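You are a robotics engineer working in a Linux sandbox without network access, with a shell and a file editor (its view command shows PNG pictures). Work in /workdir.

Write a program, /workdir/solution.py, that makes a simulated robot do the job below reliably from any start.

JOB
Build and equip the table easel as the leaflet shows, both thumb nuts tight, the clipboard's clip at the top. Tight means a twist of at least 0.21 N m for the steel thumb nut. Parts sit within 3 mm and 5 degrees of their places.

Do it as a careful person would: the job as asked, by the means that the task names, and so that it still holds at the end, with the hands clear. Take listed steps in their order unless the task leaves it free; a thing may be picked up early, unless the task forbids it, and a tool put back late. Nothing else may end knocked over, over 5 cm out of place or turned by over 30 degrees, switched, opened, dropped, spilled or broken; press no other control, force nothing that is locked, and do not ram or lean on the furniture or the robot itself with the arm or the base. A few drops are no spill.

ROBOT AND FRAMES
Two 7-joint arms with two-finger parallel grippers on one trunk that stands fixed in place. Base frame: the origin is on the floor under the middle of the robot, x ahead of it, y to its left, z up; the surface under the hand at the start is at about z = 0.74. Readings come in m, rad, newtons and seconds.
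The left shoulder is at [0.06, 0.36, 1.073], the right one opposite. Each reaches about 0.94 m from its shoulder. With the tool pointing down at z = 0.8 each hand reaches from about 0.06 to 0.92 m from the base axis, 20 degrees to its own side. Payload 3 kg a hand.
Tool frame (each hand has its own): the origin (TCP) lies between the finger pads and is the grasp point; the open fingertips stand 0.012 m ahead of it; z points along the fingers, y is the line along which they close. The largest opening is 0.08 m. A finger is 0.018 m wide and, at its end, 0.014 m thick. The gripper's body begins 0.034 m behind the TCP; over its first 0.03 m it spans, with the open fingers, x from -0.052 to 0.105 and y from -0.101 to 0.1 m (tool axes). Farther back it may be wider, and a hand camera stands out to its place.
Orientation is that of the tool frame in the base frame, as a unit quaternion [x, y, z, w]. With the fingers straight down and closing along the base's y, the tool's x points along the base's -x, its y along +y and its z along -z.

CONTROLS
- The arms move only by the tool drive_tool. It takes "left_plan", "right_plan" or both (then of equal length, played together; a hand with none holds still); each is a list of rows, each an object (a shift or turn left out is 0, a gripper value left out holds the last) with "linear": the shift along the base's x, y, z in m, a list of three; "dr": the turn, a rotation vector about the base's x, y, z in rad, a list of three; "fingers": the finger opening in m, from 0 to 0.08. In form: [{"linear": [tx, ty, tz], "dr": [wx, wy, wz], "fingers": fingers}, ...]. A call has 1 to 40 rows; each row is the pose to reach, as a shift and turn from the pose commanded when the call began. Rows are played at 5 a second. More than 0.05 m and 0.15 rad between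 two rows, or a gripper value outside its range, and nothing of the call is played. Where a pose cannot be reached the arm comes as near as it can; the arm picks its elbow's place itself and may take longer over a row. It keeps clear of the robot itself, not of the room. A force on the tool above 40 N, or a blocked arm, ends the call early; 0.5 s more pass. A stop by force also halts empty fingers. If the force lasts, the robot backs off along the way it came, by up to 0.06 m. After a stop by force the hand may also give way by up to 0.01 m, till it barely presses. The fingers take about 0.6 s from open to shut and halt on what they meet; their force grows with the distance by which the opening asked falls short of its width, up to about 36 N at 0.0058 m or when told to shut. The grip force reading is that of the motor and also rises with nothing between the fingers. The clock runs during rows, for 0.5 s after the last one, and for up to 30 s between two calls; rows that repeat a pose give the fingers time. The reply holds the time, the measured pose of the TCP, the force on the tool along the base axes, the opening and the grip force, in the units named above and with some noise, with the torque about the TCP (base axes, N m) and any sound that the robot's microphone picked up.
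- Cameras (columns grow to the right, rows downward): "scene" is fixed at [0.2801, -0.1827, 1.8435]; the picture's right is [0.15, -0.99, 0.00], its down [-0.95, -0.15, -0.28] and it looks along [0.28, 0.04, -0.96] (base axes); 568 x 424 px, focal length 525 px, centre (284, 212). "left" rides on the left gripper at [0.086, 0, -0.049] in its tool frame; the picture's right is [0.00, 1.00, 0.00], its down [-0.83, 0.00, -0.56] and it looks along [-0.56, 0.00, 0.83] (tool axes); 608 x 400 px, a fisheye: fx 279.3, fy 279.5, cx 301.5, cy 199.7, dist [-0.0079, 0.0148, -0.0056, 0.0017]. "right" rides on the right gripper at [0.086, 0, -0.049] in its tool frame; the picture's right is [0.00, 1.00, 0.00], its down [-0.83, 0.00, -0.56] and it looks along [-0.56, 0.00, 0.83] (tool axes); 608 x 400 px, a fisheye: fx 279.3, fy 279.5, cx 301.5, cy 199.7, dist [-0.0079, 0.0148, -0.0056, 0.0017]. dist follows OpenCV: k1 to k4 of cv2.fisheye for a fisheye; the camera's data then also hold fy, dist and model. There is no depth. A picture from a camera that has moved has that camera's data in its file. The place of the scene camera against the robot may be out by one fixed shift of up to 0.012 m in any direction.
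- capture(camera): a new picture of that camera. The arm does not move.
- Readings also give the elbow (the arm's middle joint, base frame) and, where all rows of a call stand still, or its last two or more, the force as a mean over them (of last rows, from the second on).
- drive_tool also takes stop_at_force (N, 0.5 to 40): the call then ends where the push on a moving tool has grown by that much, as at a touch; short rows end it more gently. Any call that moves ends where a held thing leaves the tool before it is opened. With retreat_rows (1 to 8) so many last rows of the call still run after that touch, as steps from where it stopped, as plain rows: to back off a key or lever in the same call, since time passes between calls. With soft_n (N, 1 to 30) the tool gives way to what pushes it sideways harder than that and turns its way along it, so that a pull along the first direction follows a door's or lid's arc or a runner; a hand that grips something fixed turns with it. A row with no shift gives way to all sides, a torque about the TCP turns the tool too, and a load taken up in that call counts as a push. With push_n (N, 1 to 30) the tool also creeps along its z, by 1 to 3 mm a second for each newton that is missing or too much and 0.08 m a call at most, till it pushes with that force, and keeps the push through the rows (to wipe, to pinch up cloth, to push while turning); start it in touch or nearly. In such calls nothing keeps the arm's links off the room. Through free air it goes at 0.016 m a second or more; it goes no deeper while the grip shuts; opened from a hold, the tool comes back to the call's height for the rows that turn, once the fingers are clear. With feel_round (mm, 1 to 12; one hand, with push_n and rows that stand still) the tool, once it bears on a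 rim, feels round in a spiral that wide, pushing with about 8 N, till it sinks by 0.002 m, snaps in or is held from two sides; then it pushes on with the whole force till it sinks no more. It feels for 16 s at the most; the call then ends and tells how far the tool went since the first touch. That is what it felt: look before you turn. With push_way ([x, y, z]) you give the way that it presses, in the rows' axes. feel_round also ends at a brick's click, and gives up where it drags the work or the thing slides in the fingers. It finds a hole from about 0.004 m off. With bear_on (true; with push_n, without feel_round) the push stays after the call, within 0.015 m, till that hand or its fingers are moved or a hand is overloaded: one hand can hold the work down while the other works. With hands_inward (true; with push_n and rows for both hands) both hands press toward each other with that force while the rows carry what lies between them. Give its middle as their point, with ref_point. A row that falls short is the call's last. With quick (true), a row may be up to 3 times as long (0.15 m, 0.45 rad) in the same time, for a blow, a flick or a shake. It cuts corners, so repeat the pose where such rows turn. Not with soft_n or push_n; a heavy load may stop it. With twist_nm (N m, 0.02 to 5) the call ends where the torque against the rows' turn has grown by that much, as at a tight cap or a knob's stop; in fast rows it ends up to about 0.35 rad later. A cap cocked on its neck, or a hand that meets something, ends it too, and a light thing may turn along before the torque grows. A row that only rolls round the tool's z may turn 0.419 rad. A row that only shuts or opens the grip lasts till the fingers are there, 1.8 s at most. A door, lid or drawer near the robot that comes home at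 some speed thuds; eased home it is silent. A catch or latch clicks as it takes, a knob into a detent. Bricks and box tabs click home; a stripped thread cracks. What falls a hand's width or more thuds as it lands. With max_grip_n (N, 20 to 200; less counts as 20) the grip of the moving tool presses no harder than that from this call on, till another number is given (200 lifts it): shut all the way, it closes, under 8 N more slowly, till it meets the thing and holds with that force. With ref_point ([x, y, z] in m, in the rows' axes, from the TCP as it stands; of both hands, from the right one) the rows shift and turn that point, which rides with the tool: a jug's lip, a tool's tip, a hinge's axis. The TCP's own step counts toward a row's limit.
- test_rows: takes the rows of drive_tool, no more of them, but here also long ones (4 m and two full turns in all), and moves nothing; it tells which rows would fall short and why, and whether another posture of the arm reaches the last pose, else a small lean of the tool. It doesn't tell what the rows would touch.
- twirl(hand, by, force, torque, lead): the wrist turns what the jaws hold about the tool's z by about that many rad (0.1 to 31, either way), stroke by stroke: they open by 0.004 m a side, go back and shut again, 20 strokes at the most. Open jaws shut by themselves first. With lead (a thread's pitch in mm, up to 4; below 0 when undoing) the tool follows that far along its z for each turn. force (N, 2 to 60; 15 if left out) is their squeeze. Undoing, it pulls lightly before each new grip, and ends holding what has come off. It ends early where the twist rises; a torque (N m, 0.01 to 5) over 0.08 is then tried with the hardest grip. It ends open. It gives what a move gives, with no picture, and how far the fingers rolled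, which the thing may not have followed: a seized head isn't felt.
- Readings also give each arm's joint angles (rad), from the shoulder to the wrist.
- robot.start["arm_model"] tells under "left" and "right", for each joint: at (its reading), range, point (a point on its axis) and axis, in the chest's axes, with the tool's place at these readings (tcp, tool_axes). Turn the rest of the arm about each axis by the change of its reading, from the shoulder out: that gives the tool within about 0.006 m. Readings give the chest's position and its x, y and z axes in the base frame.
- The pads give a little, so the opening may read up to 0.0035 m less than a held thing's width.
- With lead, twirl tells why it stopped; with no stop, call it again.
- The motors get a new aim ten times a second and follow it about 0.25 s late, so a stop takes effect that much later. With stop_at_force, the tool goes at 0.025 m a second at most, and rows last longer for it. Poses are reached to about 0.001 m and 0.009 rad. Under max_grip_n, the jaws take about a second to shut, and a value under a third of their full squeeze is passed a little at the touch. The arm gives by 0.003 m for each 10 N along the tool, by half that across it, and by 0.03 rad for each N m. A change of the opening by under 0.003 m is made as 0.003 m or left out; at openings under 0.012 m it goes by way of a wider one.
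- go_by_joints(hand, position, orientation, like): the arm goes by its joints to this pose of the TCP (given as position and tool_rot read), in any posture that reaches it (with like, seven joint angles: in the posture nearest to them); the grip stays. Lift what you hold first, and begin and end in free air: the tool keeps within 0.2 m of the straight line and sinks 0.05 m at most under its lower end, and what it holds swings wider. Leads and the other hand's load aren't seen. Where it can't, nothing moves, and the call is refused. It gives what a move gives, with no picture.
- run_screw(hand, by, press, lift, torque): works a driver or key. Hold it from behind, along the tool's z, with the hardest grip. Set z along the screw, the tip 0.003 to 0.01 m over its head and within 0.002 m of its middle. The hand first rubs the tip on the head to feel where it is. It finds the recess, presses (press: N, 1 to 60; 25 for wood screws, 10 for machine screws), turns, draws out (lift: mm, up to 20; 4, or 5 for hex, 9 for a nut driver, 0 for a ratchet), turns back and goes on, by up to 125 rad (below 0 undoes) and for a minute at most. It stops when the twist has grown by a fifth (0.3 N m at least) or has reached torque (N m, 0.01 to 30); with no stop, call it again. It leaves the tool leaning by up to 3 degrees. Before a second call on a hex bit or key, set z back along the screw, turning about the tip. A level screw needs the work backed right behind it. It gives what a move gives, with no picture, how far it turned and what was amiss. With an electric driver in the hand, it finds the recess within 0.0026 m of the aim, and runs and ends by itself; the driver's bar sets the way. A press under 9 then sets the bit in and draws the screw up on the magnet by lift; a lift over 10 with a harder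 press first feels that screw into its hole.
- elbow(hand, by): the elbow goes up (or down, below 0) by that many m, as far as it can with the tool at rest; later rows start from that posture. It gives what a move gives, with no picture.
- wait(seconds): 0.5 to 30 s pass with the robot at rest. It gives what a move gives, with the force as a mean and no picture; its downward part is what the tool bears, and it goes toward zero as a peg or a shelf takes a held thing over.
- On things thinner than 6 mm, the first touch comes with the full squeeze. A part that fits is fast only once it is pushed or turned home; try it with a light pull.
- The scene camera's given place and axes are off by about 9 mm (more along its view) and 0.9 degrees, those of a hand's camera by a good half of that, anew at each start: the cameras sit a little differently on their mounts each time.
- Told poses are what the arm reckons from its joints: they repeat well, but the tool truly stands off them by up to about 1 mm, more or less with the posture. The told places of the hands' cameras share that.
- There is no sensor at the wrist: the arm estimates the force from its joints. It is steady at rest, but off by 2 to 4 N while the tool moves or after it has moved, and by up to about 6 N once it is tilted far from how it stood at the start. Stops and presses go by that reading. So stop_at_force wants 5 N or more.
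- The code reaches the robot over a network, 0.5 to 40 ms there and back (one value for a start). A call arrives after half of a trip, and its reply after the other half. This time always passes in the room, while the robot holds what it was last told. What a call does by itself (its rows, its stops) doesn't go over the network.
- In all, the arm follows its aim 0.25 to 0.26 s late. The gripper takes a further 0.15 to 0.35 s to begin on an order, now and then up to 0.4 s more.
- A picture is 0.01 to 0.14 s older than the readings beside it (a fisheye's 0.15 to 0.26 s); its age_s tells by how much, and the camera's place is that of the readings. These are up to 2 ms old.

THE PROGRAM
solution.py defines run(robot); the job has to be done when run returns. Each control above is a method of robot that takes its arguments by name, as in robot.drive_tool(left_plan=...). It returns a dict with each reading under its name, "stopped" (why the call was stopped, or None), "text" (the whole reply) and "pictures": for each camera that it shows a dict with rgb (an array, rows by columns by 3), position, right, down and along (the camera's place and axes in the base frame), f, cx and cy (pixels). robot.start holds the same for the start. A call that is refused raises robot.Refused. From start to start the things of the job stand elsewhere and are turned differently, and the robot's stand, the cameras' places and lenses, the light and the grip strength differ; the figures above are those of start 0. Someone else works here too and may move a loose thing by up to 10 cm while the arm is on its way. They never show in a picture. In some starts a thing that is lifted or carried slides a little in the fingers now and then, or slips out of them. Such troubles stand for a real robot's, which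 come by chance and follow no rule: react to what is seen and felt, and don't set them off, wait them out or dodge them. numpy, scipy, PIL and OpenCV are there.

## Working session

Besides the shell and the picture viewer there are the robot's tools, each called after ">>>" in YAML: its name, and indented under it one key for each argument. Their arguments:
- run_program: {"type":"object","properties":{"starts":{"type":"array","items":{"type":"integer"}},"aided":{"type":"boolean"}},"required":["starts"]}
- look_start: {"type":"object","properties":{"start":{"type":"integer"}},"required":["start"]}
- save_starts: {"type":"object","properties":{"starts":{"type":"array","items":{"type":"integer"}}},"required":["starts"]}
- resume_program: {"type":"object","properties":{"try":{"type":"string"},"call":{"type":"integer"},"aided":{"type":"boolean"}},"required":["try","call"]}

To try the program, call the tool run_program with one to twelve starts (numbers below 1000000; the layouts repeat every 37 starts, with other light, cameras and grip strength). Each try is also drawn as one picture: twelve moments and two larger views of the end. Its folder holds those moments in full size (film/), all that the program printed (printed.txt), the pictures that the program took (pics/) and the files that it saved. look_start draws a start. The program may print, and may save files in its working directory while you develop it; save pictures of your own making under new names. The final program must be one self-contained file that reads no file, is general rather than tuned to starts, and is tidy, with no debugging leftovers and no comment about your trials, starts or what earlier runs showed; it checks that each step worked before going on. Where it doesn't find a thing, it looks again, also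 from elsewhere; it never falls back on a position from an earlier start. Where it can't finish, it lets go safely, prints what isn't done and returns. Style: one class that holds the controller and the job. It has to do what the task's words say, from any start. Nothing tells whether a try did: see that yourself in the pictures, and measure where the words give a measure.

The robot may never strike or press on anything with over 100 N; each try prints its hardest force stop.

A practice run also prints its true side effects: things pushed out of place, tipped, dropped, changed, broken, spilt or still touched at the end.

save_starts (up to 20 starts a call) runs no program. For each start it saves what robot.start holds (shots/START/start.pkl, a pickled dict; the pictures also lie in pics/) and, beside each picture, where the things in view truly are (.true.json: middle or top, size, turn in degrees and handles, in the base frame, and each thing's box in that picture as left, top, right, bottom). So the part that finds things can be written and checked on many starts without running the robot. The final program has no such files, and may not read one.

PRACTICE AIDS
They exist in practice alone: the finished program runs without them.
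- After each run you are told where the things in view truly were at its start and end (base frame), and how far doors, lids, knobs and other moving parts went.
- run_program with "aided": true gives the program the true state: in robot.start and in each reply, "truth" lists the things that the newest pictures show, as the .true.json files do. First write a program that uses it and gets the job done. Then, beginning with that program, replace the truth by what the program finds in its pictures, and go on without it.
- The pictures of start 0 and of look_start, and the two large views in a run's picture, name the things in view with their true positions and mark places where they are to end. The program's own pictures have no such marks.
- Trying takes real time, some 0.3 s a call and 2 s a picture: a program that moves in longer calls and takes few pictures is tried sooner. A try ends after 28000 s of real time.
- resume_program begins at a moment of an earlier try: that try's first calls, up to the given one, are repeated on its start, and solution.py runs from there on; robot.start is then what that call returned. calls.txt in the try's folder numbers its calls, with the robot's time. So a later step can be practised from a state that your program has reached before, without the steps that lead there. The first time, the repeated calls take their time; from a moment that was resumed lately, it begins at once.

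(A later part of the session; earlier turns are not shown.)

View /workdir/v/m1.png

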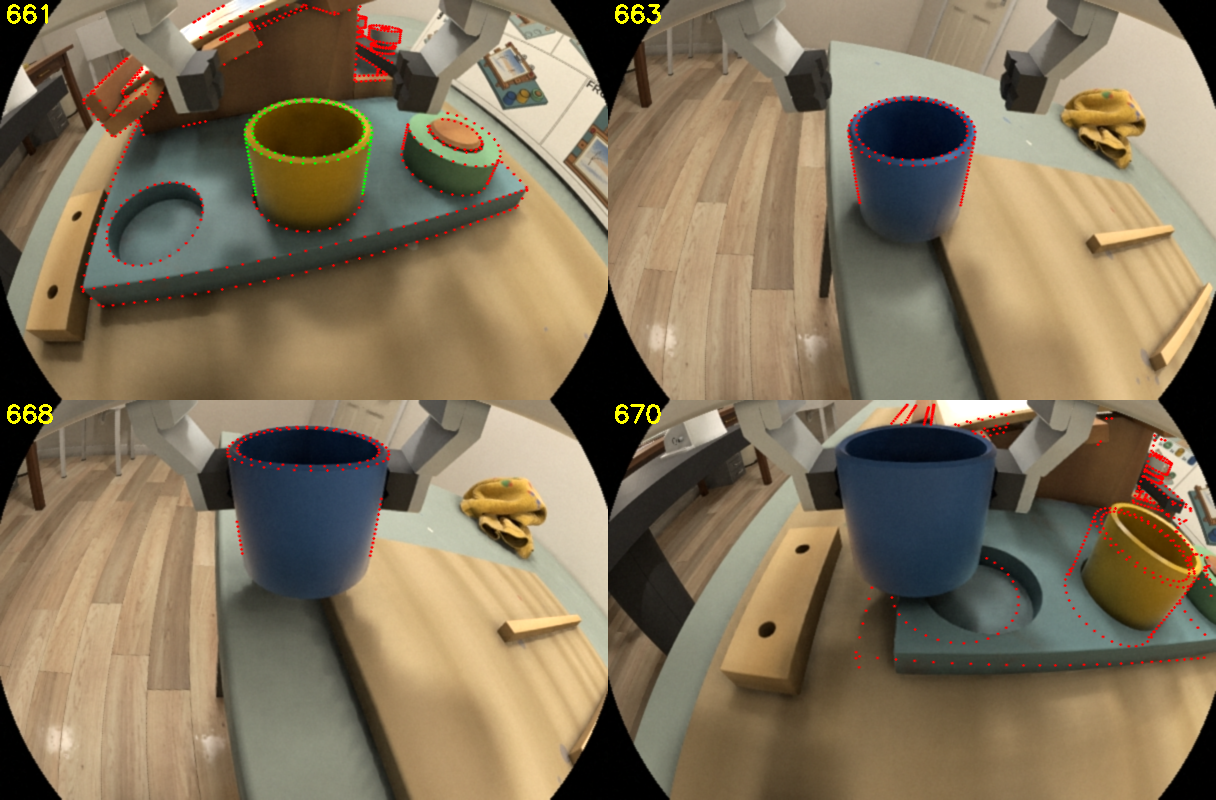

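```bash
cd /workdir; ls; wc -l src/*; cat build.py; cat devfoot.py; cat x1.py
```

```text
ba.py
base.py
build.py
cam.py
corr0.pkl
corr1.pkl
dev.py
devfoot.py
dry.py
ed.py
fake.py
hv.py
lg.py
m_clip.py
m_fing.py
m_hold.py
m_plate.py
m_things.py
metro.py
metro2.py
o4.txt
orth.py
pics
pr.sh
runs
shots
solution.py
src
src_bak1
src_bak2
start0
sv.py
t.py
t2.py
t3.py
t4.py
t5.py
t6.py
t7.py
t8.py
t9.py
tab.py
tab2.py
tr.py
v
vt.py
x1.py
x2.py
x3.py
x_survey.py
zv.py
   211 src/a_geom.py
   109 src/b_parts.py
   244 src/c_vision.py
   110 src/c_vision2.py
   129 src/d_arm.py
    76 src/d_grips.py
    45 src/d_stances.py
   315 src/e_control.py
   376 src/f_handle.py
   247 src/g_arrange.py
   123 src/h_job.py
  1985 total
import sys,glob,base64
fs=sorted(glob.glob('/workdir/src/*.py')); src=''
for f in fs:
    t=open(f).read().rstrip()+'\n'
    src+=t if not src else ('\n' if t.startswith('    ') else '\n\n')+t
for f in sys.argv[1:]:
    if f.endswith('.pkl'): src+='\nSTATE=%r\n'%base64.b64encode(open(f,'rb').read()).decode()
    else: src+=open(f).read()
open('/workdir/solution.py','w').write(src); compile(src,'solution.py','exec'); print(src.count('\n'),'lines')

# ================================================================ DEV
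import pickle, time, os, traceback, base64
np.set_printoptions(precision=2, suppress=True, linewidth=200)
STATE=None
class Recorder:
    def __init__(s, robot, n=0):
        s._r=robot; s.start=robot.start; s.Refused=robot.Refused; s.n=n; s.f=open('log.pkl','wb'); pickle.dump(('start',{},robot.start),s.f); s.last=robot.start; s.truth=robot.start.get('truth')
    def __getattr__(s, name):
        def call(**kw):
            s.n+=1
            r=getattr(s._r,name)(**kw); pickle.dump((name,kw,r),s.f); s.f.flush()
            if 'left_position' in r: s.last=r
            if r.get('pictures') and r.get('truth'): s.truth=r['truth']
            if (r.get('stopped') and not kw.get('stop_at_force')) or any('out of reach' in k for k in r): print(f'   [{s.n}] {name} stopped:',(r.get('stopped') or 'REACH')[:110])
            snd=[(k,v) for k,v in r.items() if 'sound' in k or 'heard' in k]
            if snd: print(f'   [{s.n}] SOUND',snd)
            return r
        return call
def mm(T): return np.r_[T[:3,3]*1000, untwist(T)[3:]/DEG].round(2)
def six(v): return np.r_[v[:3]*1000,v[3:]/DEG].round(2)
def draw(view,items,scale=2,gain=1.2):
    im=cv2.resize(np.clip(view.image[...,::-1]*gain,0,255).astype(np.uint8),None,fx=scale,fy=scale,interpolation=cv2.INTER_CUBIC)
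    for edges,col in items:
        for u in project(view,edges[:,:3]):
            cv2.circle(im,tuple(int(round(((x+0.5)*scale-0.5)*16)) for x in u),12,col,-1,cv2.LINE_AA,4)
    return np.ascontiguousarray(im[::-1,::-1])
DEVNAMES={'washer':'washer','nut':'nut','peg':'peg','tape':'tape','yellow':'yellow cup','blue':'blue cup'}
class Dev(EaselJob):
    def __init__(s,robot):
        if STATE:
            n,d=pickle.loads(base64.b64decode(STATE)); s.doubted=[]; s.checked=False; s.__dict__.update(d); s.robot=Recorder(robot,n); s.relink()
        else: super().__init__(Recorder(robot))
    def relink(s):
        for t in s.things:
            if t.joint: t.joint=next(j for j in JOINTS if j.name==t.joint.name)
    def save(s,tag):
        pickle.dump((s.robot.n,{k:v for k,v in s.__dict__.items() if k not in('robot',)}),open(f'state_{s.robot.n}.pkl','wb')); print(f'== [{s.robot.n}] t={s.robot.last.get("time_s",0):.0f} cpu={time.process_time():.0f}',tag)
    def look(s,arm):
        v=super().look(arm); v.n=s.robot.n; v.items=[]
        pickle.dump(Record(**{**vars(v),'image':None}),open(f'view_{v.n}.pkl','wb'))
        return v
    def trace(s,tag,*a):
        if a and isinstance(a[0],Record):
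            view,model,found,prior,others=a
            print(f'   [{view.n}] {tag:9s} sup {found.support:.2f} n {found.count:.0f} d',mm(inv(prior)@found.T),'doubt',six(found.doubt)[:3])
            view.items.append((visible_edges(view,model,found.T,others),[(0,0,255),(0,255,0),(255,255,0),(255,0,255)][len(view.items)%4]))
            pickle.dump(Record(**{**vars(view),'image':None}),open(f'view_{view.n}.pkl','wb'))
        elif tag=='DONE':
            if not hasattr(s,'saved'): s.saved=set()
            if a[0] in s.saved or not s.mounted(a[0]): return
            s.saved.add(a[0]); t=s.mounted(a[0])[0]; s.save(a[0]+' '+s.versus(t))
        elif tag=='found': print(f'   [{s.robot.n}] found',*a,s.versus(Record(kind=a[0],T=s.stand@pose(a[1][:3]/1000)@turn(*a[1][3:]*DEG))))
        else: print(f'   [{s.robot.n}]',tag,*[six(x) if isinstance(x,np.ndarray) and x.shape==(6,) and tag in('error','after','seated','sits','step','felt') else x for x in a])
    def from_truth(s):
        for t in s.robot.start['truth']:
            for k,kind in DEVNAMES.items():
                if k in t['name']:
                    c=np.array(t['centre']); l=apply(inv(s.stand),c)
                    R=turn(y=-t['tilt']*DEG) if l[0]<-0.205 or t['tilt']>80 else turn(x=-t['tilt']*DEG)
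                    s.things.append(Record(kind=kind,T=pose(c)@R@pose(-middle_of(kind)),seat=None, joint=None))
    def versus(s,t):
        c=apply(t.T,middle_of(t.kind)); xs=[x for x in s.robot.truth or [] if t.kind.split()[0] in x['name']]
        if not xs: return ''
        x=min(xs,key=lambda x:norm(x['centre']-c)); return f"TRUE d={((c-x['centre'])*1000).round(1)} tilt {x['tilt']} vs {angle_between(t.T[:3,2],UP)/DEG:.0f}"
    def find_missing(s):
        m=s.missing(); super().find_missing()
        if m: s.save('found')
    def recover(s):
        print(f'   [{s.robot.n}] recover'); super().recover()
    def slide_plate(s,*a):
        super().slide_plate(*a); s.save('slid')
def run(robot):
    Dev(robot).run()
```

```bash
cd /workdir; cat src/a_geom.py src/b_parts.py
```

```text
"""Builds and equips the table easel of the leaflet.

Parts are located by fitting their edge models to the hand cameras' pictures.  Before each
joint the held part and its seat are measured in the same picture, then the part is lowered
under a force limit and the result is checked.  Lengths are in metres, poses are 4 x 4 matrices.
"""
import itertools
from types import SimpleNamespace as Record

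import cv2
import numpy as np
from numpy.linalg import inv, norm
from scipy import ndimage
from scipy.spatial import ConvexHull
from scipy.spatial.transform import Rotation

MM = 0.001
DEG = np.pi / 180
UP = np.array([0.0, 0.0, 1.0])
LABELS = itertools.count()


# ---------------------------------------------------------------- poses

def pose(position=(0, 0, 0), rotation=None):
    T = np.eye(4)
    T[:3, 3] = position
    if rotation is not None:
        T[:3, :3] = rotation
    return T


def shift(x=0.0, y=0.0, z=0.0):
    return pose((x, y, z))


def turn(x=0.0, y=0.0, z=0.0):
    """The pose that turns by a rotation vector."""
    return pose(rotation=Rotation.from_rotvec((x, y, z)).as_matrix())


def twist(six):
    return shift(*six[:3]) @ turn(*six[3:])


def untwist(T):
    return np.r_[T[:3, 3], Rotation.from_matrix(T[:3, :3]).as_rotvec()]


def apply(T, points):
    return np.asarray(points) @ T[:3, :3].T + T[:3, 3]


def about(point, T):
    """The motion T, carried out about a point."""
    return pose(point) @ T @ pose(-np.asarray(point))


def unit(v):
    return v / (norm(v, axis=-1, keepdims=True) + 1e-12)


def yaw_of(T):
    return np.arctan2(T[1, 0], T[0, 0])


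def angle_between(a, b):
    return np.arctan2(norm(np.cross(a, b)), np.dot(a, b))


def align(a, b):
    """The shortest turn that takes the direction a to b."""
    return turn(*unit(np.cross(a, b)) * angle_between(a, b))


def levelled(T):
    return pose(T[:3, 3]) @ turn(z=yaw_of(T))


def wrap(angle):
    return (angle + np.pi) % (2 * np.pi) - np.pi


# ---------------------------------------------------------------- shapes

def hull(corners):
    """A convex solid: its corners, and its faces as rows (outward normal, offset)."""
    corners = np.asarray(corners, float)
    faces = np.unique(ConvexHull(corners).equations.round(7), axis=0)
    middle = (corners.min(0) + corners.max(0)) / 2
    return Record(corners=corners, faces=faces, middle=middle, radius=norm(corners - middle, axis=1).max())


def box(xs, ys, zs):
    """A box from its limits in millimetres."""
    return hull([(x * MM, y * MM, z * MM) for x in xs for y in ys for z in zs])


def ring_points(radius, z, count, centre=(0, 0)):
    a = (np.arange(count) + 0.5) * 2 * np.pi / count
    return np.c_[centre[0] + radius * np.cos(a), centre[1] + radius * np.sin(a), np.full(count, z)] * MM


def cylinder(radius, zs, centre=(0, 0)):
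    return hull(np.vstack([ring_points(radius, z, 16, centre) for z in zs]))


def moved(T, solids):
    out = []
    for s in solids:
        normals = s.faces[:, :3] @ T[:3, :3].T
        faces = np.c_[normals, s.faces[:, 3] - normals @ T[:3, 3]]
        out.append(Record(corners=apply(T, s.corners), faces=faces, middle=apply(T, s.middle), radius=s.radius))
    return out


def line(a, b, pitch=4.0, dark=(0, 0, 0)):
    """Samples of a straight edge given in millimetres: rows (point, tangent, way to its darker side, label)."""
    a, b = np.array(a, float), np.array(b, float)
    count = max(2, int(round(norm(b - a) / pitch)))
    margin = min(0.25, 1.5 / norm(b - a))
    points = a + np.linspace(margin, 1 - margin, count)[:, None] * (b - a)
    return np.c_[points * MM, np.tile([*unit(b - a), *dark, next(LABELS)], (count, 1))]


def outline(corners, pitch=4.0, dark=0):
    """Samples of a closed polygon; dark is 1 where it is darker inside, -1 where outside."""
    corners = np.array(corners, float)
    rows = []
    for a, b in zip(corners, np.roll(corners, -1, 0)):
        rows.append(line(a, b, pitch, unit(corners.mean(0) - (a + b) / 2) * dark))
    return np.vstack(rows)


def rectangle(xs, ys, z, pitch=4.0, dark=0):
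    return outline([(xs[0], ys[0], z), (xs[1], ys[0], z), (xs[1], ys[1], z), (xs[0], ys[1], z)], pitch, dark)


def box_edges(xs, ys, zs, pitch=4.0):
    uprights = [line((x, y, zs[0]), (x, y, zs[1]), pitch) for x in xs for y in ys]
    return np.vstack([rectangle(xs, ys, z, pitch) for z in zs] + uprights)


def circle(radius, z, count, centre=(0, 0), dark=0):
    outward = ring_points(1 / MM, 0, count)
    return np.c_[ring_points(radius, z, count, centre), np.cross(UP, outward), -dark * outward, np.full(count, next(LABELS))]


def moved_edges(T, edges):
    return np.c_[apply(T, edges[:, :3]), edges[:, 3:6] @ T[:3, :3].T, edges[:, 6:9] @ T[:3, :3].T, edges[:, 9]]


def shape(solids, edges, rods=()):
    """A model: convex solids, edge samples and rods (frame, radius, z from, z to), seen by their flanks."""
    return Record(solids=list(solids), edges=np.vstack(edges), rods=list(rods))


def joined(*placed):
    """One model from pairs of pose and model."""
    return shape([s for T, m in placed for s in moved(T, m.solids)],
                 [moved_edges(T, m.edges) + np.r_[np.zeros(9), i / len(placed)] for i, (T, m) in enumerate(placed)],
                 [(T @ rod[0], *rod[1:]) for T, m in placed for rod in m.rods])


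def flanks(rod, eye):
    """The two outlines of a rod as seen from a point."""
    frame, radius, z0, z1 = rod
    x, y, _ = apply(inv(frame), eye) / MM
    spread = np.arccos(min(1.0, radius / (np.hypot(x, y) + 1e-9)))
    rows = []
    for a in np.arctan2(y, x) + np.array([-spread, spread]):
        foot = radius * np.cos(a), radius * np.sin(a)
        rows.append(line((*foot, z0), (*foot, z1), 2.0))
    return moved_edges(frame, np.vstack(rows))


def first_hit(eye, ways, solids, grow=0.0):
    """How far each ray from the eye goes till it meets one of the solids, grown by a margin, and which one."""
    depth, index = np.full(len(ways), np.inf), np.full(len(ways), -1)
    for i, s in enumerate(solids):
        towards = s.middle - eye
        near = np.flatnonzero(towards @ towards - np.maximum(ways @ towards, 0) ** 2 < (s.radius + 3 * MM) ** 2)
        if len(near):
            rate = s.faces[:, :3] @ ways[near].T
            rate[np.abs(rate) < 1e-12] = 1e-12
            t = (grow - s.faces[:, 3] - s.faces[:, :3] @ eye)[:, None] / rate
            enter = np.where(rate < 0, t, 0).max(0).clip(0)
            met = enter < np.minimum(np.where(rate > 0, t, np.inf).min(0), depth[near])
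            depth[near[met]], index[near[met]] = enter[met], i
    return depth, index


def hidden(eye, points, solids, grow):
    """Which points the solids, grown by a margin, hide from the eye."""
    return first_hit(eye, unit(points - eye), solids, grow)[0] < norm(points - eye, axis=1)


def clearance(points, solids, limit=0.03):
    """The least distance from the points to the solids (below zero inside one), up to a limit."""
    least = limit
    for s in solids:
        near = points[np.sum((points - s.middle) ** 2, 1) < (s.radius + max(least, 0)) ** 2]
        if len(near):
            least = min(least, (near @ s.faces[:, :3].T + s.faces[:, 3]).max(1).min())
    return least


def distance(model, T, solids, limit=0.012):
    """The least distance between a model at a pose and the solids, up to a limit."""
    corners = apply(inv(T), np.vstack([s.corners for s in solids]))
    return min(clearance(apply(T, model.edges[:, :3]), solids, limit), clearance(corners, model.solids, limit))
# ---------------------------------------------------------------- the kit
# The plate's frame lies on its top in the middle of the easel, x to the rear.  The parts' own
# frames lie in the middle of their undersides.  Figures in this section are millimetres.

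SLOPE = 20 * DEG
MAT, TABLE = -16.0, -25.0
STUD_X, STUD_Y, STUD_TOP = 103.0, 35.0, 44.5
DOWELS = (-84.1, -23.9, 38.1)


def place(x=0.0, y=0.0, z=0.0, yaw=0.0):
    return shift(x * MM, y * MM, z * MM) @ turn(z=yaw * DEG)


def on_slope(x):
    """The frame on a cheek's sloping edge."""
    return place(x, 0, 26.6 + (x + 98) * np.tan(SLOPE)) @ turn(y=-SLOPE)


def plate_shape():
    edges = [box_edges((-112, 124.6), (-198, 122), (MAT, 0), 6), circle(15.3, 20, 24, (80, -164))]
    edges += [rectangle((-70.6, 70.6), (y - 6.6, y + 6.6), 0, dark=1) for y in (-70, 70)]
    edges += [circle(26, 0, 36, (x, -164), dark=1) for x in (-78, -2)]
    solids = [box((-112, 124.6), (-198, 122), (MAT, 0)), cylinder(15.3, (0, 20), (80, -164))]
    solids += [cylinder(3, (0, STUD_TOP), (STUD_X, y)) for y in (-STUD_Y, STUD_Y)]
    rods = [(place(STUD_X, y), 2.9, 0, STUD_TOP - 3) for y in (-STUD_Y, STUD_Y)]
    return shape(solids, edges, rods + [(place(80, -164), 15.3, 0, 18)])


def cheek_shape():
    ridge = [(x, on_slope(x)[2, 3] / MM) for x in (-99, 58.5)]
    profile = [(-70, 0), (-99, 0), *ridge, (58.5, 15.7), (120.5, 15.7), (120.5, 0), (70, 0)]
    edges = [line((a[0], y, a[1]), (b[0], y, b[1])) for a, b in zip(profile, profile[1:]) for y in (-6, 6)]
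    edges += [line((x, -6, z), (x, 6, z), 3) for x, z in profile[1:-1]]
    solids = [hull([(x * MM, y * MM, z * MM) for x, z in [(-99, 0), *ridge, (58.5, 0)] for y in (-6, 6)]),
              box((58.5, 120.5), (-6, 6), (0, 15.7)), box((-70, 70), (-6, 6), (-11, 0))]
    for x in DOWELS:
        solids += moved(on_slope(x), [cylinder(3, (0, 7.5))])
        edges.append(moved_edges(on_slope(x), circle(2.8, 7.5, 12)))
    return shape(solids, edges, [(on_slope(x), 3, -0.5, 6.5) for x in DOWELS])


def strip_shape(width, length, height, holes):
    limits = (-width / 2, width / 2), (-length / 2, length / 2), (0, height)
    bores = [circle(radius, height, 12, (0, side * y), dark=1) for y, radius in holes for side in (-1, 1)]
    return shape([box(*limits)], [box_edges(*limits, 6)] + bores)


def ledge_shape():
    profile = [(-7.5, 10), (16, 10), (16, 0), (-16, 0), (-16, 28), (-7.5, 28)]
    edges = [line((x, -120, z), (x, 120, z), 6) for x, z in profile]
    edges += [outline([(x, y, z) for x, z in profile]) for y in (-120, 120)]
    edges += [circle(3.6, 10, 12, (0, y), dark=1) for y in (-70, 70)]
    return shape([box((-16, 16), (-120, 120), (0, 10)), box((-16, -7.5), (-120, 120), (10, 28))], edges)


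def clipboard_shape():
    board = (-70, 70), (-95, 95), (0, 4.8)
    clip = (48.9, 68.2), (-24, 24), (4.8, 7.8)
    handle = (53.5, 63), (-14.5, 14.5), (7.8, 23.6)
    paper = rectangle((-65.4, 63.5), (-90.5, 90.5), 4.8, 6, dark=-1)
    return shape([box(*board), box(*clip), box(*handle)],
                 [box_edges(*board, 6), paper, rectangle(*clip[:2], 7.8, 3), box_edges(*handle, 3)])


def ring_shape(radius, bore, height, dark=0):
    return shape([cylinder(radius, (0, height))],
                 [circle(radius, height, 28), circle(radius, 0, 28), circle(bore, height, 16, dark=dark)],
                 [(np.eye(4), radius, 0, height)])


def nut_shape():
    return shape([cylinder(13.8, (5.3, 16)), cylinder(8, (0, 5.3))],
                 [circle(13.7, 16, 28), circle(13.7, 5.3, 28), circle(3.1, 16, 12, dark=1), circle(8, 0, 16)],
                 [(np.eye(4), 13.7, 5.3, 16)])


def peg_shape():
    head = hull(np.vstack([ring_points(6.8, 9, 16), ring_points(6.8, 24.2, 16), ring_points(4, 28, 16)]))
    return shape([head, cylinder(3, (0, 9))], [circle(4, 28, 12), circle(6.8, 24.2, 12), circle(6.8, 9, 16)],
                 [(np.eye(4), 6.8, 9, 24.2), (np.eye(4), 3, 0, 9)])


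def cup_shape():
    body = hull(np.vstack([ring_points(22, 0, 16), ring_points(25, 4, 16), ring_points(25, 46, 16)]))
    return shape([body], [circle(25, 46, 40), circle(22, 46, 40)], [(np.eye(4), 25, 5, 46)])


def stand_shape():
    """The mat with its rails, holders and peg block, in the frame that the plate has at first."""
    boxes = [((-210, 130), (-487, 412), (TABLE, MAT)), ((-190, -160), (-212, -122), (MAT, -2))]
    boxes += [((-100, 125), (y - 5, y + 5), (MAT, -6)) for y in (232, 322)]
    boxes += [((x - 16, x + 16), (-430, -262), (MAT, 0)) for x in (-155, -85)]
    boxes += [((-20, 110), (-447, -267), (MAT, -6))]
    bores = [circle(3.7, -2, 12, (-175, y), dark=1) for y in (-142, -192)]
    return shape([box(*b) for b in boxes], [box_edges(*b, 8) for b in boxes] + bores)


PLATE, STAND = plate_shape(), stand_shape()
TABLE_TOP = box((-255, 600), (-700, 900), (TABLE - 40, TABLE))
LEAFLET = joined((place(z=TABLE + 6) @ turn(y=30 * DEG),
                  shape([box((0, 30), (-210, 210), (-6, 297))], [outline([(0, -210, 0), (0, 210, 0), (0, 210, 297), (0, -210, 297)], 8)])))
SHAPES = {"cheek": cheek_shape(), "bar": strip_shape(24, 170, 12, [(35, 3.8)]), "washer": ring_shape(11, 3.35, 5, 1),
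          "nut": nut_shape(), "slat": strip_shape(28, 240, 10, [(70, 3.6), (107, 3.4)]), "ledge": ledge_shape(),
          "peg": peg_shape(), "clipboard": clipboard_shape(), "tape": ring_shape(27, 16, 19),
          "yellow cup": cup_shape(), "blue cup": cup_shape(), "leaflet": LEAFLET}
RACKED = [("cheek", place(-85, -346, 0, -90)), ("cheek", place(-155, -346, 0, -90)), ("bar", place(-80, 277, -6)),
          ("slat", place(-20, 277, -6)), ("slat", place(41, 277, -6)), ("ledge", place(105, 277, -6)),
          ("clipboard", place(45, -357, -6))]
```

```bash
cd /workdir; cat src/c_vision.py src/c_vision2.py
```

```text
# ---------------------------------------------------------------- pictures

FISHEYE_RADIUS = 305
PIXEL_NOISE = 0.5
VIEW_ERROR = 0.7 * MM
EDGE_ERROR = 0.2 * MM


def make_view(picture):
    """A picture with its camera; T is the camera's pose as told."""
    u, _, v = np.linalg.svd(np.array([picture["right"], picture["down"], picture["along"]], float).T)
    image = cv2.GaussianBlur(np.asarray(picture["rgb"], np.float32), (0, 0), 0.6)
    return Record(image=image, T=pose(picture["position"], u @ v), dist=picture.get("dist"),
                  f=np.array([picture["f"], picture.get("fy", picture["f"])]),
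                  c=np.array([picture["cx"], picture["cy"]]), blinds=[])


def project(view, points):
    d = (np.asarray(points) - view.T[:3, 3]) @ view.T[:3, :3]
    if view.dist is None:
        return d[..., :2] / np.maximum(d[..., 2:], 1e-6) * view.f + view.c
    r = np.hypot(d[..., 0], d[..., 1]) + 1e-12
    theta = np.arctan2(r, d[..., 2])
    bent = theta * np.polyval([*view.dist[::-1], 1], np.minimum(theta, 1.5) ** 2)
    return d[..., :2] * (bent / r)[..., None] * view.f + view.c


def rays(view, pixels):
    m = (np.asarray(pixels, float) - view.c) / view.f
    if view.dist is None:
        d = np.concatenate([m, np.ones_like(m[..., :1])], -1)
    else:
        bent = theta = norm(m, axis=-1) + 1e-12
        for _ in range(5):
            theta = bent / np.polyval([*view.dist[::-1], 1], theta ** 2)
        d = np.concatenate([m * (np.sin(theta) / bent)[..., None], np.cos(theta)[..., None]], -1)
    return unit(d @ view.T[:3, :3].T)


def at_height(view, pixels, z):
    d = rays(view, pixels)
    return view.T[:3, 3] + d * ((z - view.T[2, 3]) / np.minimum(d[..., 2], -1e-6))[..., None]


def in_frame(view, pixels, margin=4):
    height, width = view.image.shape[:2]
    ok = np.all((pixels >= margin) & (pixels <= np.array([width, height]) - 1 - margin), -1)
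    if view.dist is not None:
        ok &= norm(pixels - view.c, axis=-1) < FISHEYE_RADIUS - margin
    return ok


def sample(image, pixels):
    """The image's values at sub-pixel places."""
    flat = np.asarray(pixels, np.float32).reshape(-1, 2)
    padded = np.zeros((-(-len(flat) // 512) * 512 or 512, 2), np.float32)
    padded[:len(flat)] = flat
    values = cv2.remap(image, padded.reshape(-1, 512, 2), None, cv2.INTER_LINEAR)
    return values.reshape(-1, *image.shape[2:])[:len(flat)].reshape(*np.shape(pixels)[:-1], *image.shape[2:])


def visible_edges(view, model, T, others=(), margin=4):
    """The model's edge samples that the view shows, in the view's frame of reference."""
    eye = view.T[:3, 3]
    local_eye = apply(inv(T), eye)
    edges = np.vstack([model.edges] + [flanks(rod, local_eye) for rod in model.rods])
    edges = edges[in_frame(view, project(view, apply(T, edges[:, :3])), margin)]
    edges = moved_edges(T, edges[~hidden(local_eye, edges[:, :3], model.solids, -0.15 * MM)])
    edges = edges[~hidden(eye, edges[:, :3], view.blinds, 1.0 * MM)]
    return edges[~hidden(eye, edges[:, :3], others, 0.8 * MM)]


def edge_normals(view, edges):
    """Pixels of edge samples, the unit normals there and the sign of the expected step in brightness."""
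    pixels = project(view, edges[:, :3])
    along = unit(project(view, edges[:, :3] + 1e-5 * edges[:, 3:6]) - pixels)
    normals = along[:, ::-1] * (1, -1)
    darker = np.sum((project(view, edges[:, :3] + 1e-5 * edges[:, 6:9]) - pixels) * normals, 1)
    return pixels, normals, -np.sign(darker.round(9))


def contrast(before, after, sign):
    """The size of a step between two colours (nil against the expected sign), and the level to weigh it by."""
    step = after - before
    grey = step.mean(-1)
    size = np.sqrt(grey ** 2 + 2 * np.sum((step - grey[..., None]) ** 2, -1))
    return size * (grey * sign >= 0), 0.5 * (after + before).mean(-1) + 40


def measure_edges(view, edges, reach):
    """Finds each edge sample within some pixels along its normal.

    Gives the points, how a shift of each moves it along that normal, the offsets found and weights.
    """
    pixels, normals, sign = edge_normals(view, edges)
    steps = np.arange(-np.ceil(reach) - 1.5, np.ceil(reach) + 1.6, 0.5)
    spots = pixels[:, None] + steps[:, None] * normals[:, None]
    sideways = (normals[:, ::-1] * (1, -1))[:, None]
    profile = sum(sample(view.image, spots + k * sideways) for k in (-1, 0, 1)) / 3
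    size, level = contrast(profile[:, :-4], profile[:, 4:], sign[:, None])
    a, b, c = size[:, :-2], size[:, 1:-1], size[:, 2:]
    strength = b / level[:, 1:-1] * ((b >= a) & (b > c))
    where = steps[3:-3]
    best = np.argmax(np.sqrt(strength) * np.exp(-0.5 * (where / reach) ** 2), 1)
    a, b, c, strength = (v[np.arange(len(best)), best] for v in (a, b, c, strength))
    offsets = where[best] + np.clip(0.25 * (c - a) / np.maximum(2 * b - a - c, 1e-9), -0.5, 0.5)
    weights = np.clip((strength - 0.025) / 0.1, 0, 1)
    points = edges[:, :3]
    slopes = np.stack([np.sum((project(view, points + 1e-6 * axis) - pixels) * normals, 1) for axis in np.eye(3)], 1)
    return points, slopes / 1e-6, offsets, weights


def jacobian(points, slopes, T):
    """How the edge offsets change with a twist in the frame T."""
    return np.c_[slopes @ T[:3, :3], np.cross(points - T[:3, 3], slopes) @ T[:3, :3]]


def solve(J, offsets, weights, error, spread, scale):
    """A robust least-squares step, with a prior that the sum of error and step be within the spread."""
    step = np.zeros(len(spread))
    for k in range(6):
        w = weights / (1 + ((offsets - J @ step) / (scale * max(1, 3 - k))) ** 2) / PIXEL_NOISE ** 2
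        H = (J * spread).T @ (J * spread * w[:, None]) + np.eye(len(spread))
        step = spread * np.linalg.solve(H, (J * spread).T @ (w * offsets) - error / spread)
    return step, np.sqrt(np.diag(inv(H))) * spread


def in_units(spread):
    """A spread given in millimetres and degrees, in metres and radians."""
    return np.maximum(np.array(spread, float), 1e-4) * np.repeat([MM, DEG], 3)


def fit(views, model, T, spread, others=(), reaches=(5, 3, 2, 1.5), prior=None):
    """Refines a pose on the model's edges, each of which may be a little off.

    The spread is the prior's, in mm and degrees about the model's axes.  The pose is that which the
    first view sees; the other views may be a little out of place.
    """
    prior = T if prior is None else prior
    spread = np.r_[in_units(spread), np.full(3 * len(views) - 3, VIEW_ERROR)]
    slips = np.zeros((len(views), 3))
    result = Record(T=T, support=0.0, count=0, doubt=spread[:6])
    for reach in reaches:
        rows = []
        for i, view in enumerate(views):
            seen_at = pose(slips[i]) @ T
            edges = visible_edges(view, model, seen_at, others)
            if len(edges):
                points, slopes, offsets, weights = measure_edges(view, edges, reach)
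                J = np.c_[jacobian(points, slopes, seen_at), np.kron(np.eye(len(views))[i, 1:], slopes)]
                rows.append((J, offsets, weights, norm(slopes, axis=1), edges[:, 9] + 1j * i))
        if not rows:
            return result
        J, offsets, weights, scales, labels = (np.concatenate(column) for column in zip(*rows))
        own = (labels[:, None] == np.unique(labels)) * scales[:, None]
        error = np.r_[untwist(inv(prior) @ T), slips[1:].ravel(), np.zeros(own.shape[1])]
        step, doubt = solve(np.c_[J, own], offsets, weights, error, np.r_[spread, np.full(own.shape[1], EDGE_ERROR)], max(0.4, reach / 4))
        step = step[:len(spread)]
        T = T @ twist(step[:6])
        slips[1:] += step[6:].reshape(-1, 3)
        agree = (np.abs(offsets - J @ step) < np.hypot(0.7, 1.5 * EDGE_ERROR * scales)) * np.minimum(1, 3 * weights)
        result = Record(T=T, support=agree.mean(), count=agree.sum(), doubt=doubt[:6])
    return result


def grid(*axes):
    """All combinations of the values given for each coordinate."""
    return np.stack(np.meshgrid(*axes, indexing="ij"), -1).reshape(-1, len(axes))


def steps(limit, pitch):
    return np.arange(-round(limit / pitch), round(limit / pitch) + 1) * pitch


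def search(views, model, poses, shifts, others=(), width=1.5, keep=3):
    """Tries each pose with each shift and gives those whose edges stand out most."""
    found = []
    for T in poses:
        total, count = np.zeros(len(shifts)), 0
        for view in views:
            edges = visible_edges(view, model, T, others)
            edges = edges[::1 + len(edges) // 150]
            if len(edges):
                _, normals, sign = edge_normals(view, edges)
                pixels = project(view, edges[:, :3] + shifts[:, None])
                size, level = contrast(*(sample(view.image, pixels + k * width * normals) for k in (-1, 1)), sign)
                total += np.tanh(size / level / 0.25).sum(1)
                count += len(edges)
        found.append((total.max() / (count + 5), pose(shifts[total.argmax()]) @ T))
    return [T for _, T in sorted(found, key=lambda item: -item[0])[:keep]]


def best_fit(views, model, poses, spread, others=(), reaches=(3, 2, 1.5)):
    return max((fit(views, model, T, spread, others, reaches) for T in poses), key=lambda result: result.support)


def plan_picture(view, xs, ys, z):
    """The view's colours on a level grid, and where they are valid."""
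    points = grid(xs, ys, [z])
    pixels = project(view, points)
    valid = in_frame(view, pixels) & ~hidden(view.T[:3, 3], points, view.blinds, 2 * MM)
    return sample(view.image, pixels).reshape(len(xs), len(ys), 3), valid.reshape(len(xs), len(ys))


def plate_guess(views, z):
    """The middle of the bluest-green patch of the plate's size."""
    pitch = 8 * MM
    xs, ys = np.arange(0.35, 1.1, pitch), np.arange(-0.6, 0.5, pitch)
    total = np.zeros((len(xs), len(ys)))
    for view in views:
        colours, valid = plan_picture(view, xs, ys, z)
        red, green, blue = np.moveaxis(np.log(colours + 10), -1, 0)
        teal = (green + blue) / 2 - red
        total += np.clip(teal - np.median(teal[valid]), -0.2, 0.4) * valid
    total = cv2.blur(total, (round(0.32 / pitch), round(0.236 / pitch)))
    i, j = np.unravel_index(total.argmax(), total.shape)
    return shift(xs[i], ys[j], z) @ place(-6, 38)


def calibrate(views, T, others):
    """Finds the camera's place on its hand from the fingertips and the plate, whose pose T is refined with it."""
    spread = np.concatenate([in_units((6, 6, 6, 0.7, 0.7, 0.7)), in_units((20, 20, 10, 0.05, 0.05, 3))]
                            + [in_units((0.6, 0.6, 0.6, 0.06, 0.06, 0.06))] * len(views))
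    mount = inv(views[0].tool) @ views[0].T
    x = np.zeros(len(spread))
    for reach in (8, 6, 4, 3, 2, 1.5):
        rows, plate = [], T @ twist(x[6:12])
        for i, view in enumerate(views):
            own = slice(12 + 6 * i, 18 + 6 * i)
            view.T = view.tool @ mount @ twist(x[:6])
            points, slopes, offsets, weights = measure_edges(view, moved_edges(view.tool, FINGERTIPS.edges), reach / 2 + 1)
            J = np.zeros((len(points), len(x)))
            J[:, :6] = -jacobian(points, slopes, view.T)
            rows.append((J, offsets, weights))
            view.T = view.T @ twist(x[own])
            points, slopes, offsets, weights = measure_edges(view, visible_edges(view, PLATE, plate, others), reach)
            J = np.zeros((len(points), len(x)))
            J[:, :6] = J[:, own] = -jacobian(points, slopes, view.T)
            J[:, 6:12] = jacobian(points, slopes, plate)
            rows.append((J, offsets, weights))
        J, offsets, weights = (np.concatenate(column) for column in zip(*rows))
        step, _ = solve(J, offsets, weights, x, spread, max(0.4, reach / 4))
        x += step
    return Record(mount=mount @ twist(x[:6]), T=T @ twist(x[6:12]), support=np.mean(np.abs(offsets - J @ step) < 0.8))
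# ---------------------------------------------------------------- loose parts

# Colours as log(red / green) and log(blue / green) against the mat's, and how far they may stray.
TINTS = {"washer": (-0.11, 0.19, 0.1), "nut": (-0.11, 0.19, 0.14), "peg": (0.68, 0.02, 0.36), "tape": (-0.39, -0.02, 0.15),
         "yellow cup": (0.11, -0.9, 0.42), "blue cup": (-0.5, 0.66, 0.3)}
ROUND, CUPS = set(TINTS), ("yellow cup", "blue cup")


def middle_of(kind):
    corners = np.vstack([s.corners for s in SHAPES[kind].solids])
    return (corners.min(0) + corners.max(0)) / 2


def floor_under(point, solids, above=0.2):
    """The height of the first solid below a point that is raised by so much."""
    return point[2] + above - first_hit(point + above * UP, -UP[None], solids)[0][0]


def strange_patches(view, solids, kinds):
    """Patches that have the colour of one of the kinds and not that of the solid which should be seen there.

    The first solid is the mat.
    """
    height, width = view.image.shape[:2]
    pixels = grid(np.arange(0, height, 2), np.arange(0, width, 2))[:, ::-1]
    ways = rays(view, pixels)
    depth, index = first_hit(view.T[:3, 3], ways, solids)
    valid = in_frame(view, pixels) & (depth < 0.45) & np.isinf(first_hit(view.T[:3, 3], ways, view.blinds, 2 * MM)[0])
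    red, green, blue = np.log(view.image[::2, ::2] + 8).transpose(2, 0, 1)
    glare = green - cv2.medianBlur((green * 40).astype(np.uint8), 31) / 40
    colours = np.stack([red - green, blue - green, 0.2 * glare], -1).reshape(-1, 3)
    mat = valid & (index == 0)
    colours[:, :2] -= np.median(colours[mat, :2], 0) if mat.sum() > 500 else (0.19, -0.34)
    strange = np.zeros(len(pixels), np.float32)
    for i in np.unique(index[valid]):
        here = valid & (index == i)
        strange[here] = norm(colours[here] - np.median(colours[here], 0), axis=1)
    strange = cv2.morphologyEx(strange.reshape(green.shape), cv2.MORPH_OPEN, np.ones((3, 3))).ravel() > 0.06
    patches = []
    for kind in kinds:
        mask = strange & (norm(colours[:, :2] - TINTS[kind][:2], axis=1) < TINTS[kind][2])
        mask = cv2.morphologyEx(mask.reshape(green.shape).astype(np.uint8), cv2.MORPH_CLOSE, np.ones((3, 3)))
        count, labels = cv2.connectedComponents(mask)
        usual = (SHAPES[kind].solids[0].radius * 1.4) ** 2
        for label in range(1, count):
            here = (labels.ravel() == label) & valid
            area = np.sum((2 * depth[here] / view.f[0]) ** 2)
            if 0.2 < area / usual < 6:
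                way = unit(ways[here].mean(0))
                level = np.median(view.T[2, 3] + depth[here] * ways[here, 2]) + min(middle_of(kind)[2], 20 * MM)
                spot = view.T[:3, 3] + way * (level - view.T[2, 3]) / min(way[2], -0.1)
                patches.append(Record(kind=kind, spot=spot, view=view, odds=abs(np.log(area / usual)) + 3 * np.median(depth[here])))
    return patches


def resting(kind, rotation, spot, floor):
    """The pose of a part that is turned so, has its middle over the spot and touches the floor."""
    T = pose(spot) @ rotation @ pose(-middle_of(kind))
    return shift(z=floor - min(apply(T, s.corners)[:, 2].min() for s in SHAPES[kind].solids)) @ T


def showing(views, spot, solids):
    """The three nearest of the views that show a spot."""
    around = [s for s in solids if clearance(spot[None], [s]) > 3 * MM]
    able = [view for view in views if in_frame(view, project(view, spot), 12) and norm(view.T[:3, 3] - spot) < 0.42
            and not hidden(view.T[:3, 3], spot[None], view.blinds + around, 0)[0]]
    return sorted(able, key=lambda view: norm(view.T[:3, 3] - spot))[:3]


def identify(kind, spot, views, solids, may_tilt=True, span=12 * MM):
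    """The pose of a round part near a spot: upright, unless it fits clearly better at a tilt."""
    model, near = SHAPES[kind], [s for s in solids if clearance(spot[None], [s], 0.1) < 0.1]
    floors = {round(floor_under(spot + offset, near, 0.02), 3) for offset in grid(*[steps(span, span)] * 2, [0])}
    floors = [z for z in floors if abs(z - spot[2]) < 0.05]
    if not floors or not views:
        return Record(T=pose(spot), support=0.0, count=0)
    shifts = grid(*[steps(span, span / 8)] * 2, [0])
    stands = floors + [z - 9 * MM for z in floors if kind == "peg"]
    poses = search(views, model, [resting(kind, np.eye(4), spot, z) for z in stands], shifts, near)
    upright = best_fit(views, model, poses, (3, 3, 0.7, 0.5, 0.5, 0), near)
    if upright.support > 0.92 or not may_tilt:
        return upright
    tilts = [turn(z=a) @ turn(y=tilt) for tilt in np.array([15, 35, 55, 72, 90, 125] if kind not in CUPS else [12, 24]) * DEG
             for a in np.linspace(0, 2 * np.pi, int(6 + 12 * np.sin(tilt)), endpoint=False)] + [turn(y=np.pi)] * (kind == "nut")
    shifts = grid(*[steps(span, span / 4)] * 2, steps(3 * MM, 3 * MM))
    poses = search(views, model, [resting(kind, R, spot, min(floors)) for R in tilts], shifts, near, width=2, keep=5)
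    tilted = best_fit(views, model, poses + [upright.T], (4, 4, 4, 12, 12, 0), near, (4, 3, 2, 1.5))
    if kind in ("washer", "tape") and tilted.T[2, 2] < 0:
        tilted.T = tilted.T @ overturned(kind)
    return tilted if tilted.support > upright.support + 0.05 else upright


def trace_long_part(thing, views, solids):
    """Fits for a long part that has been shifted or has fallen from where it was last."""
    model, middle = SHAPES[thing.kind], apply(thing.T, middle_of(thing.kind))
    floors = {round(floor_under(point, solids, 0.0), 3) for point in apply(thing.T, model.edges[::12, :3]) + 5 * MM * UP}
    starts = [thing.T] + [resting(thing.kind, turn(z=yaw_of(thing.T)), middle, z) for z in floors if np.isfinite(z)]
    poses = [about(middle, turn(z=a)) @ T for T in starts for a in steps(36, 3) * DEG]
    poses = search(views, model, poses, grid(*[steps(0.11, 0.004)] * 2, [0]), solids, width=2.5, keep=10)
    return [fit(views, model, T, (6, 6, 6, 8, 8, 4), solids, (8, 6, 4, 3, 2, 1.5)) for T in poses]


def room_around(frame, solids):
    """A function that tells how far points in a frame lie from the solids, as seen from above."""
    free = np.ones((1400, 1400), np.uint8)
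    for s in solids:
        corners = apply(inv(frame), s.corners)[:, 1::-1] / MM + 700
        cv2.fillConvexPoly(free, cv2.convexHull(corners.round().astype(np.int32)), 0)
    gaps = cv2.distanceTransform(free, cv2.DIST_L2, 5) * MM
    return lambda points: sample(gaps, points[..., 1::-1] / MM + 700)
```

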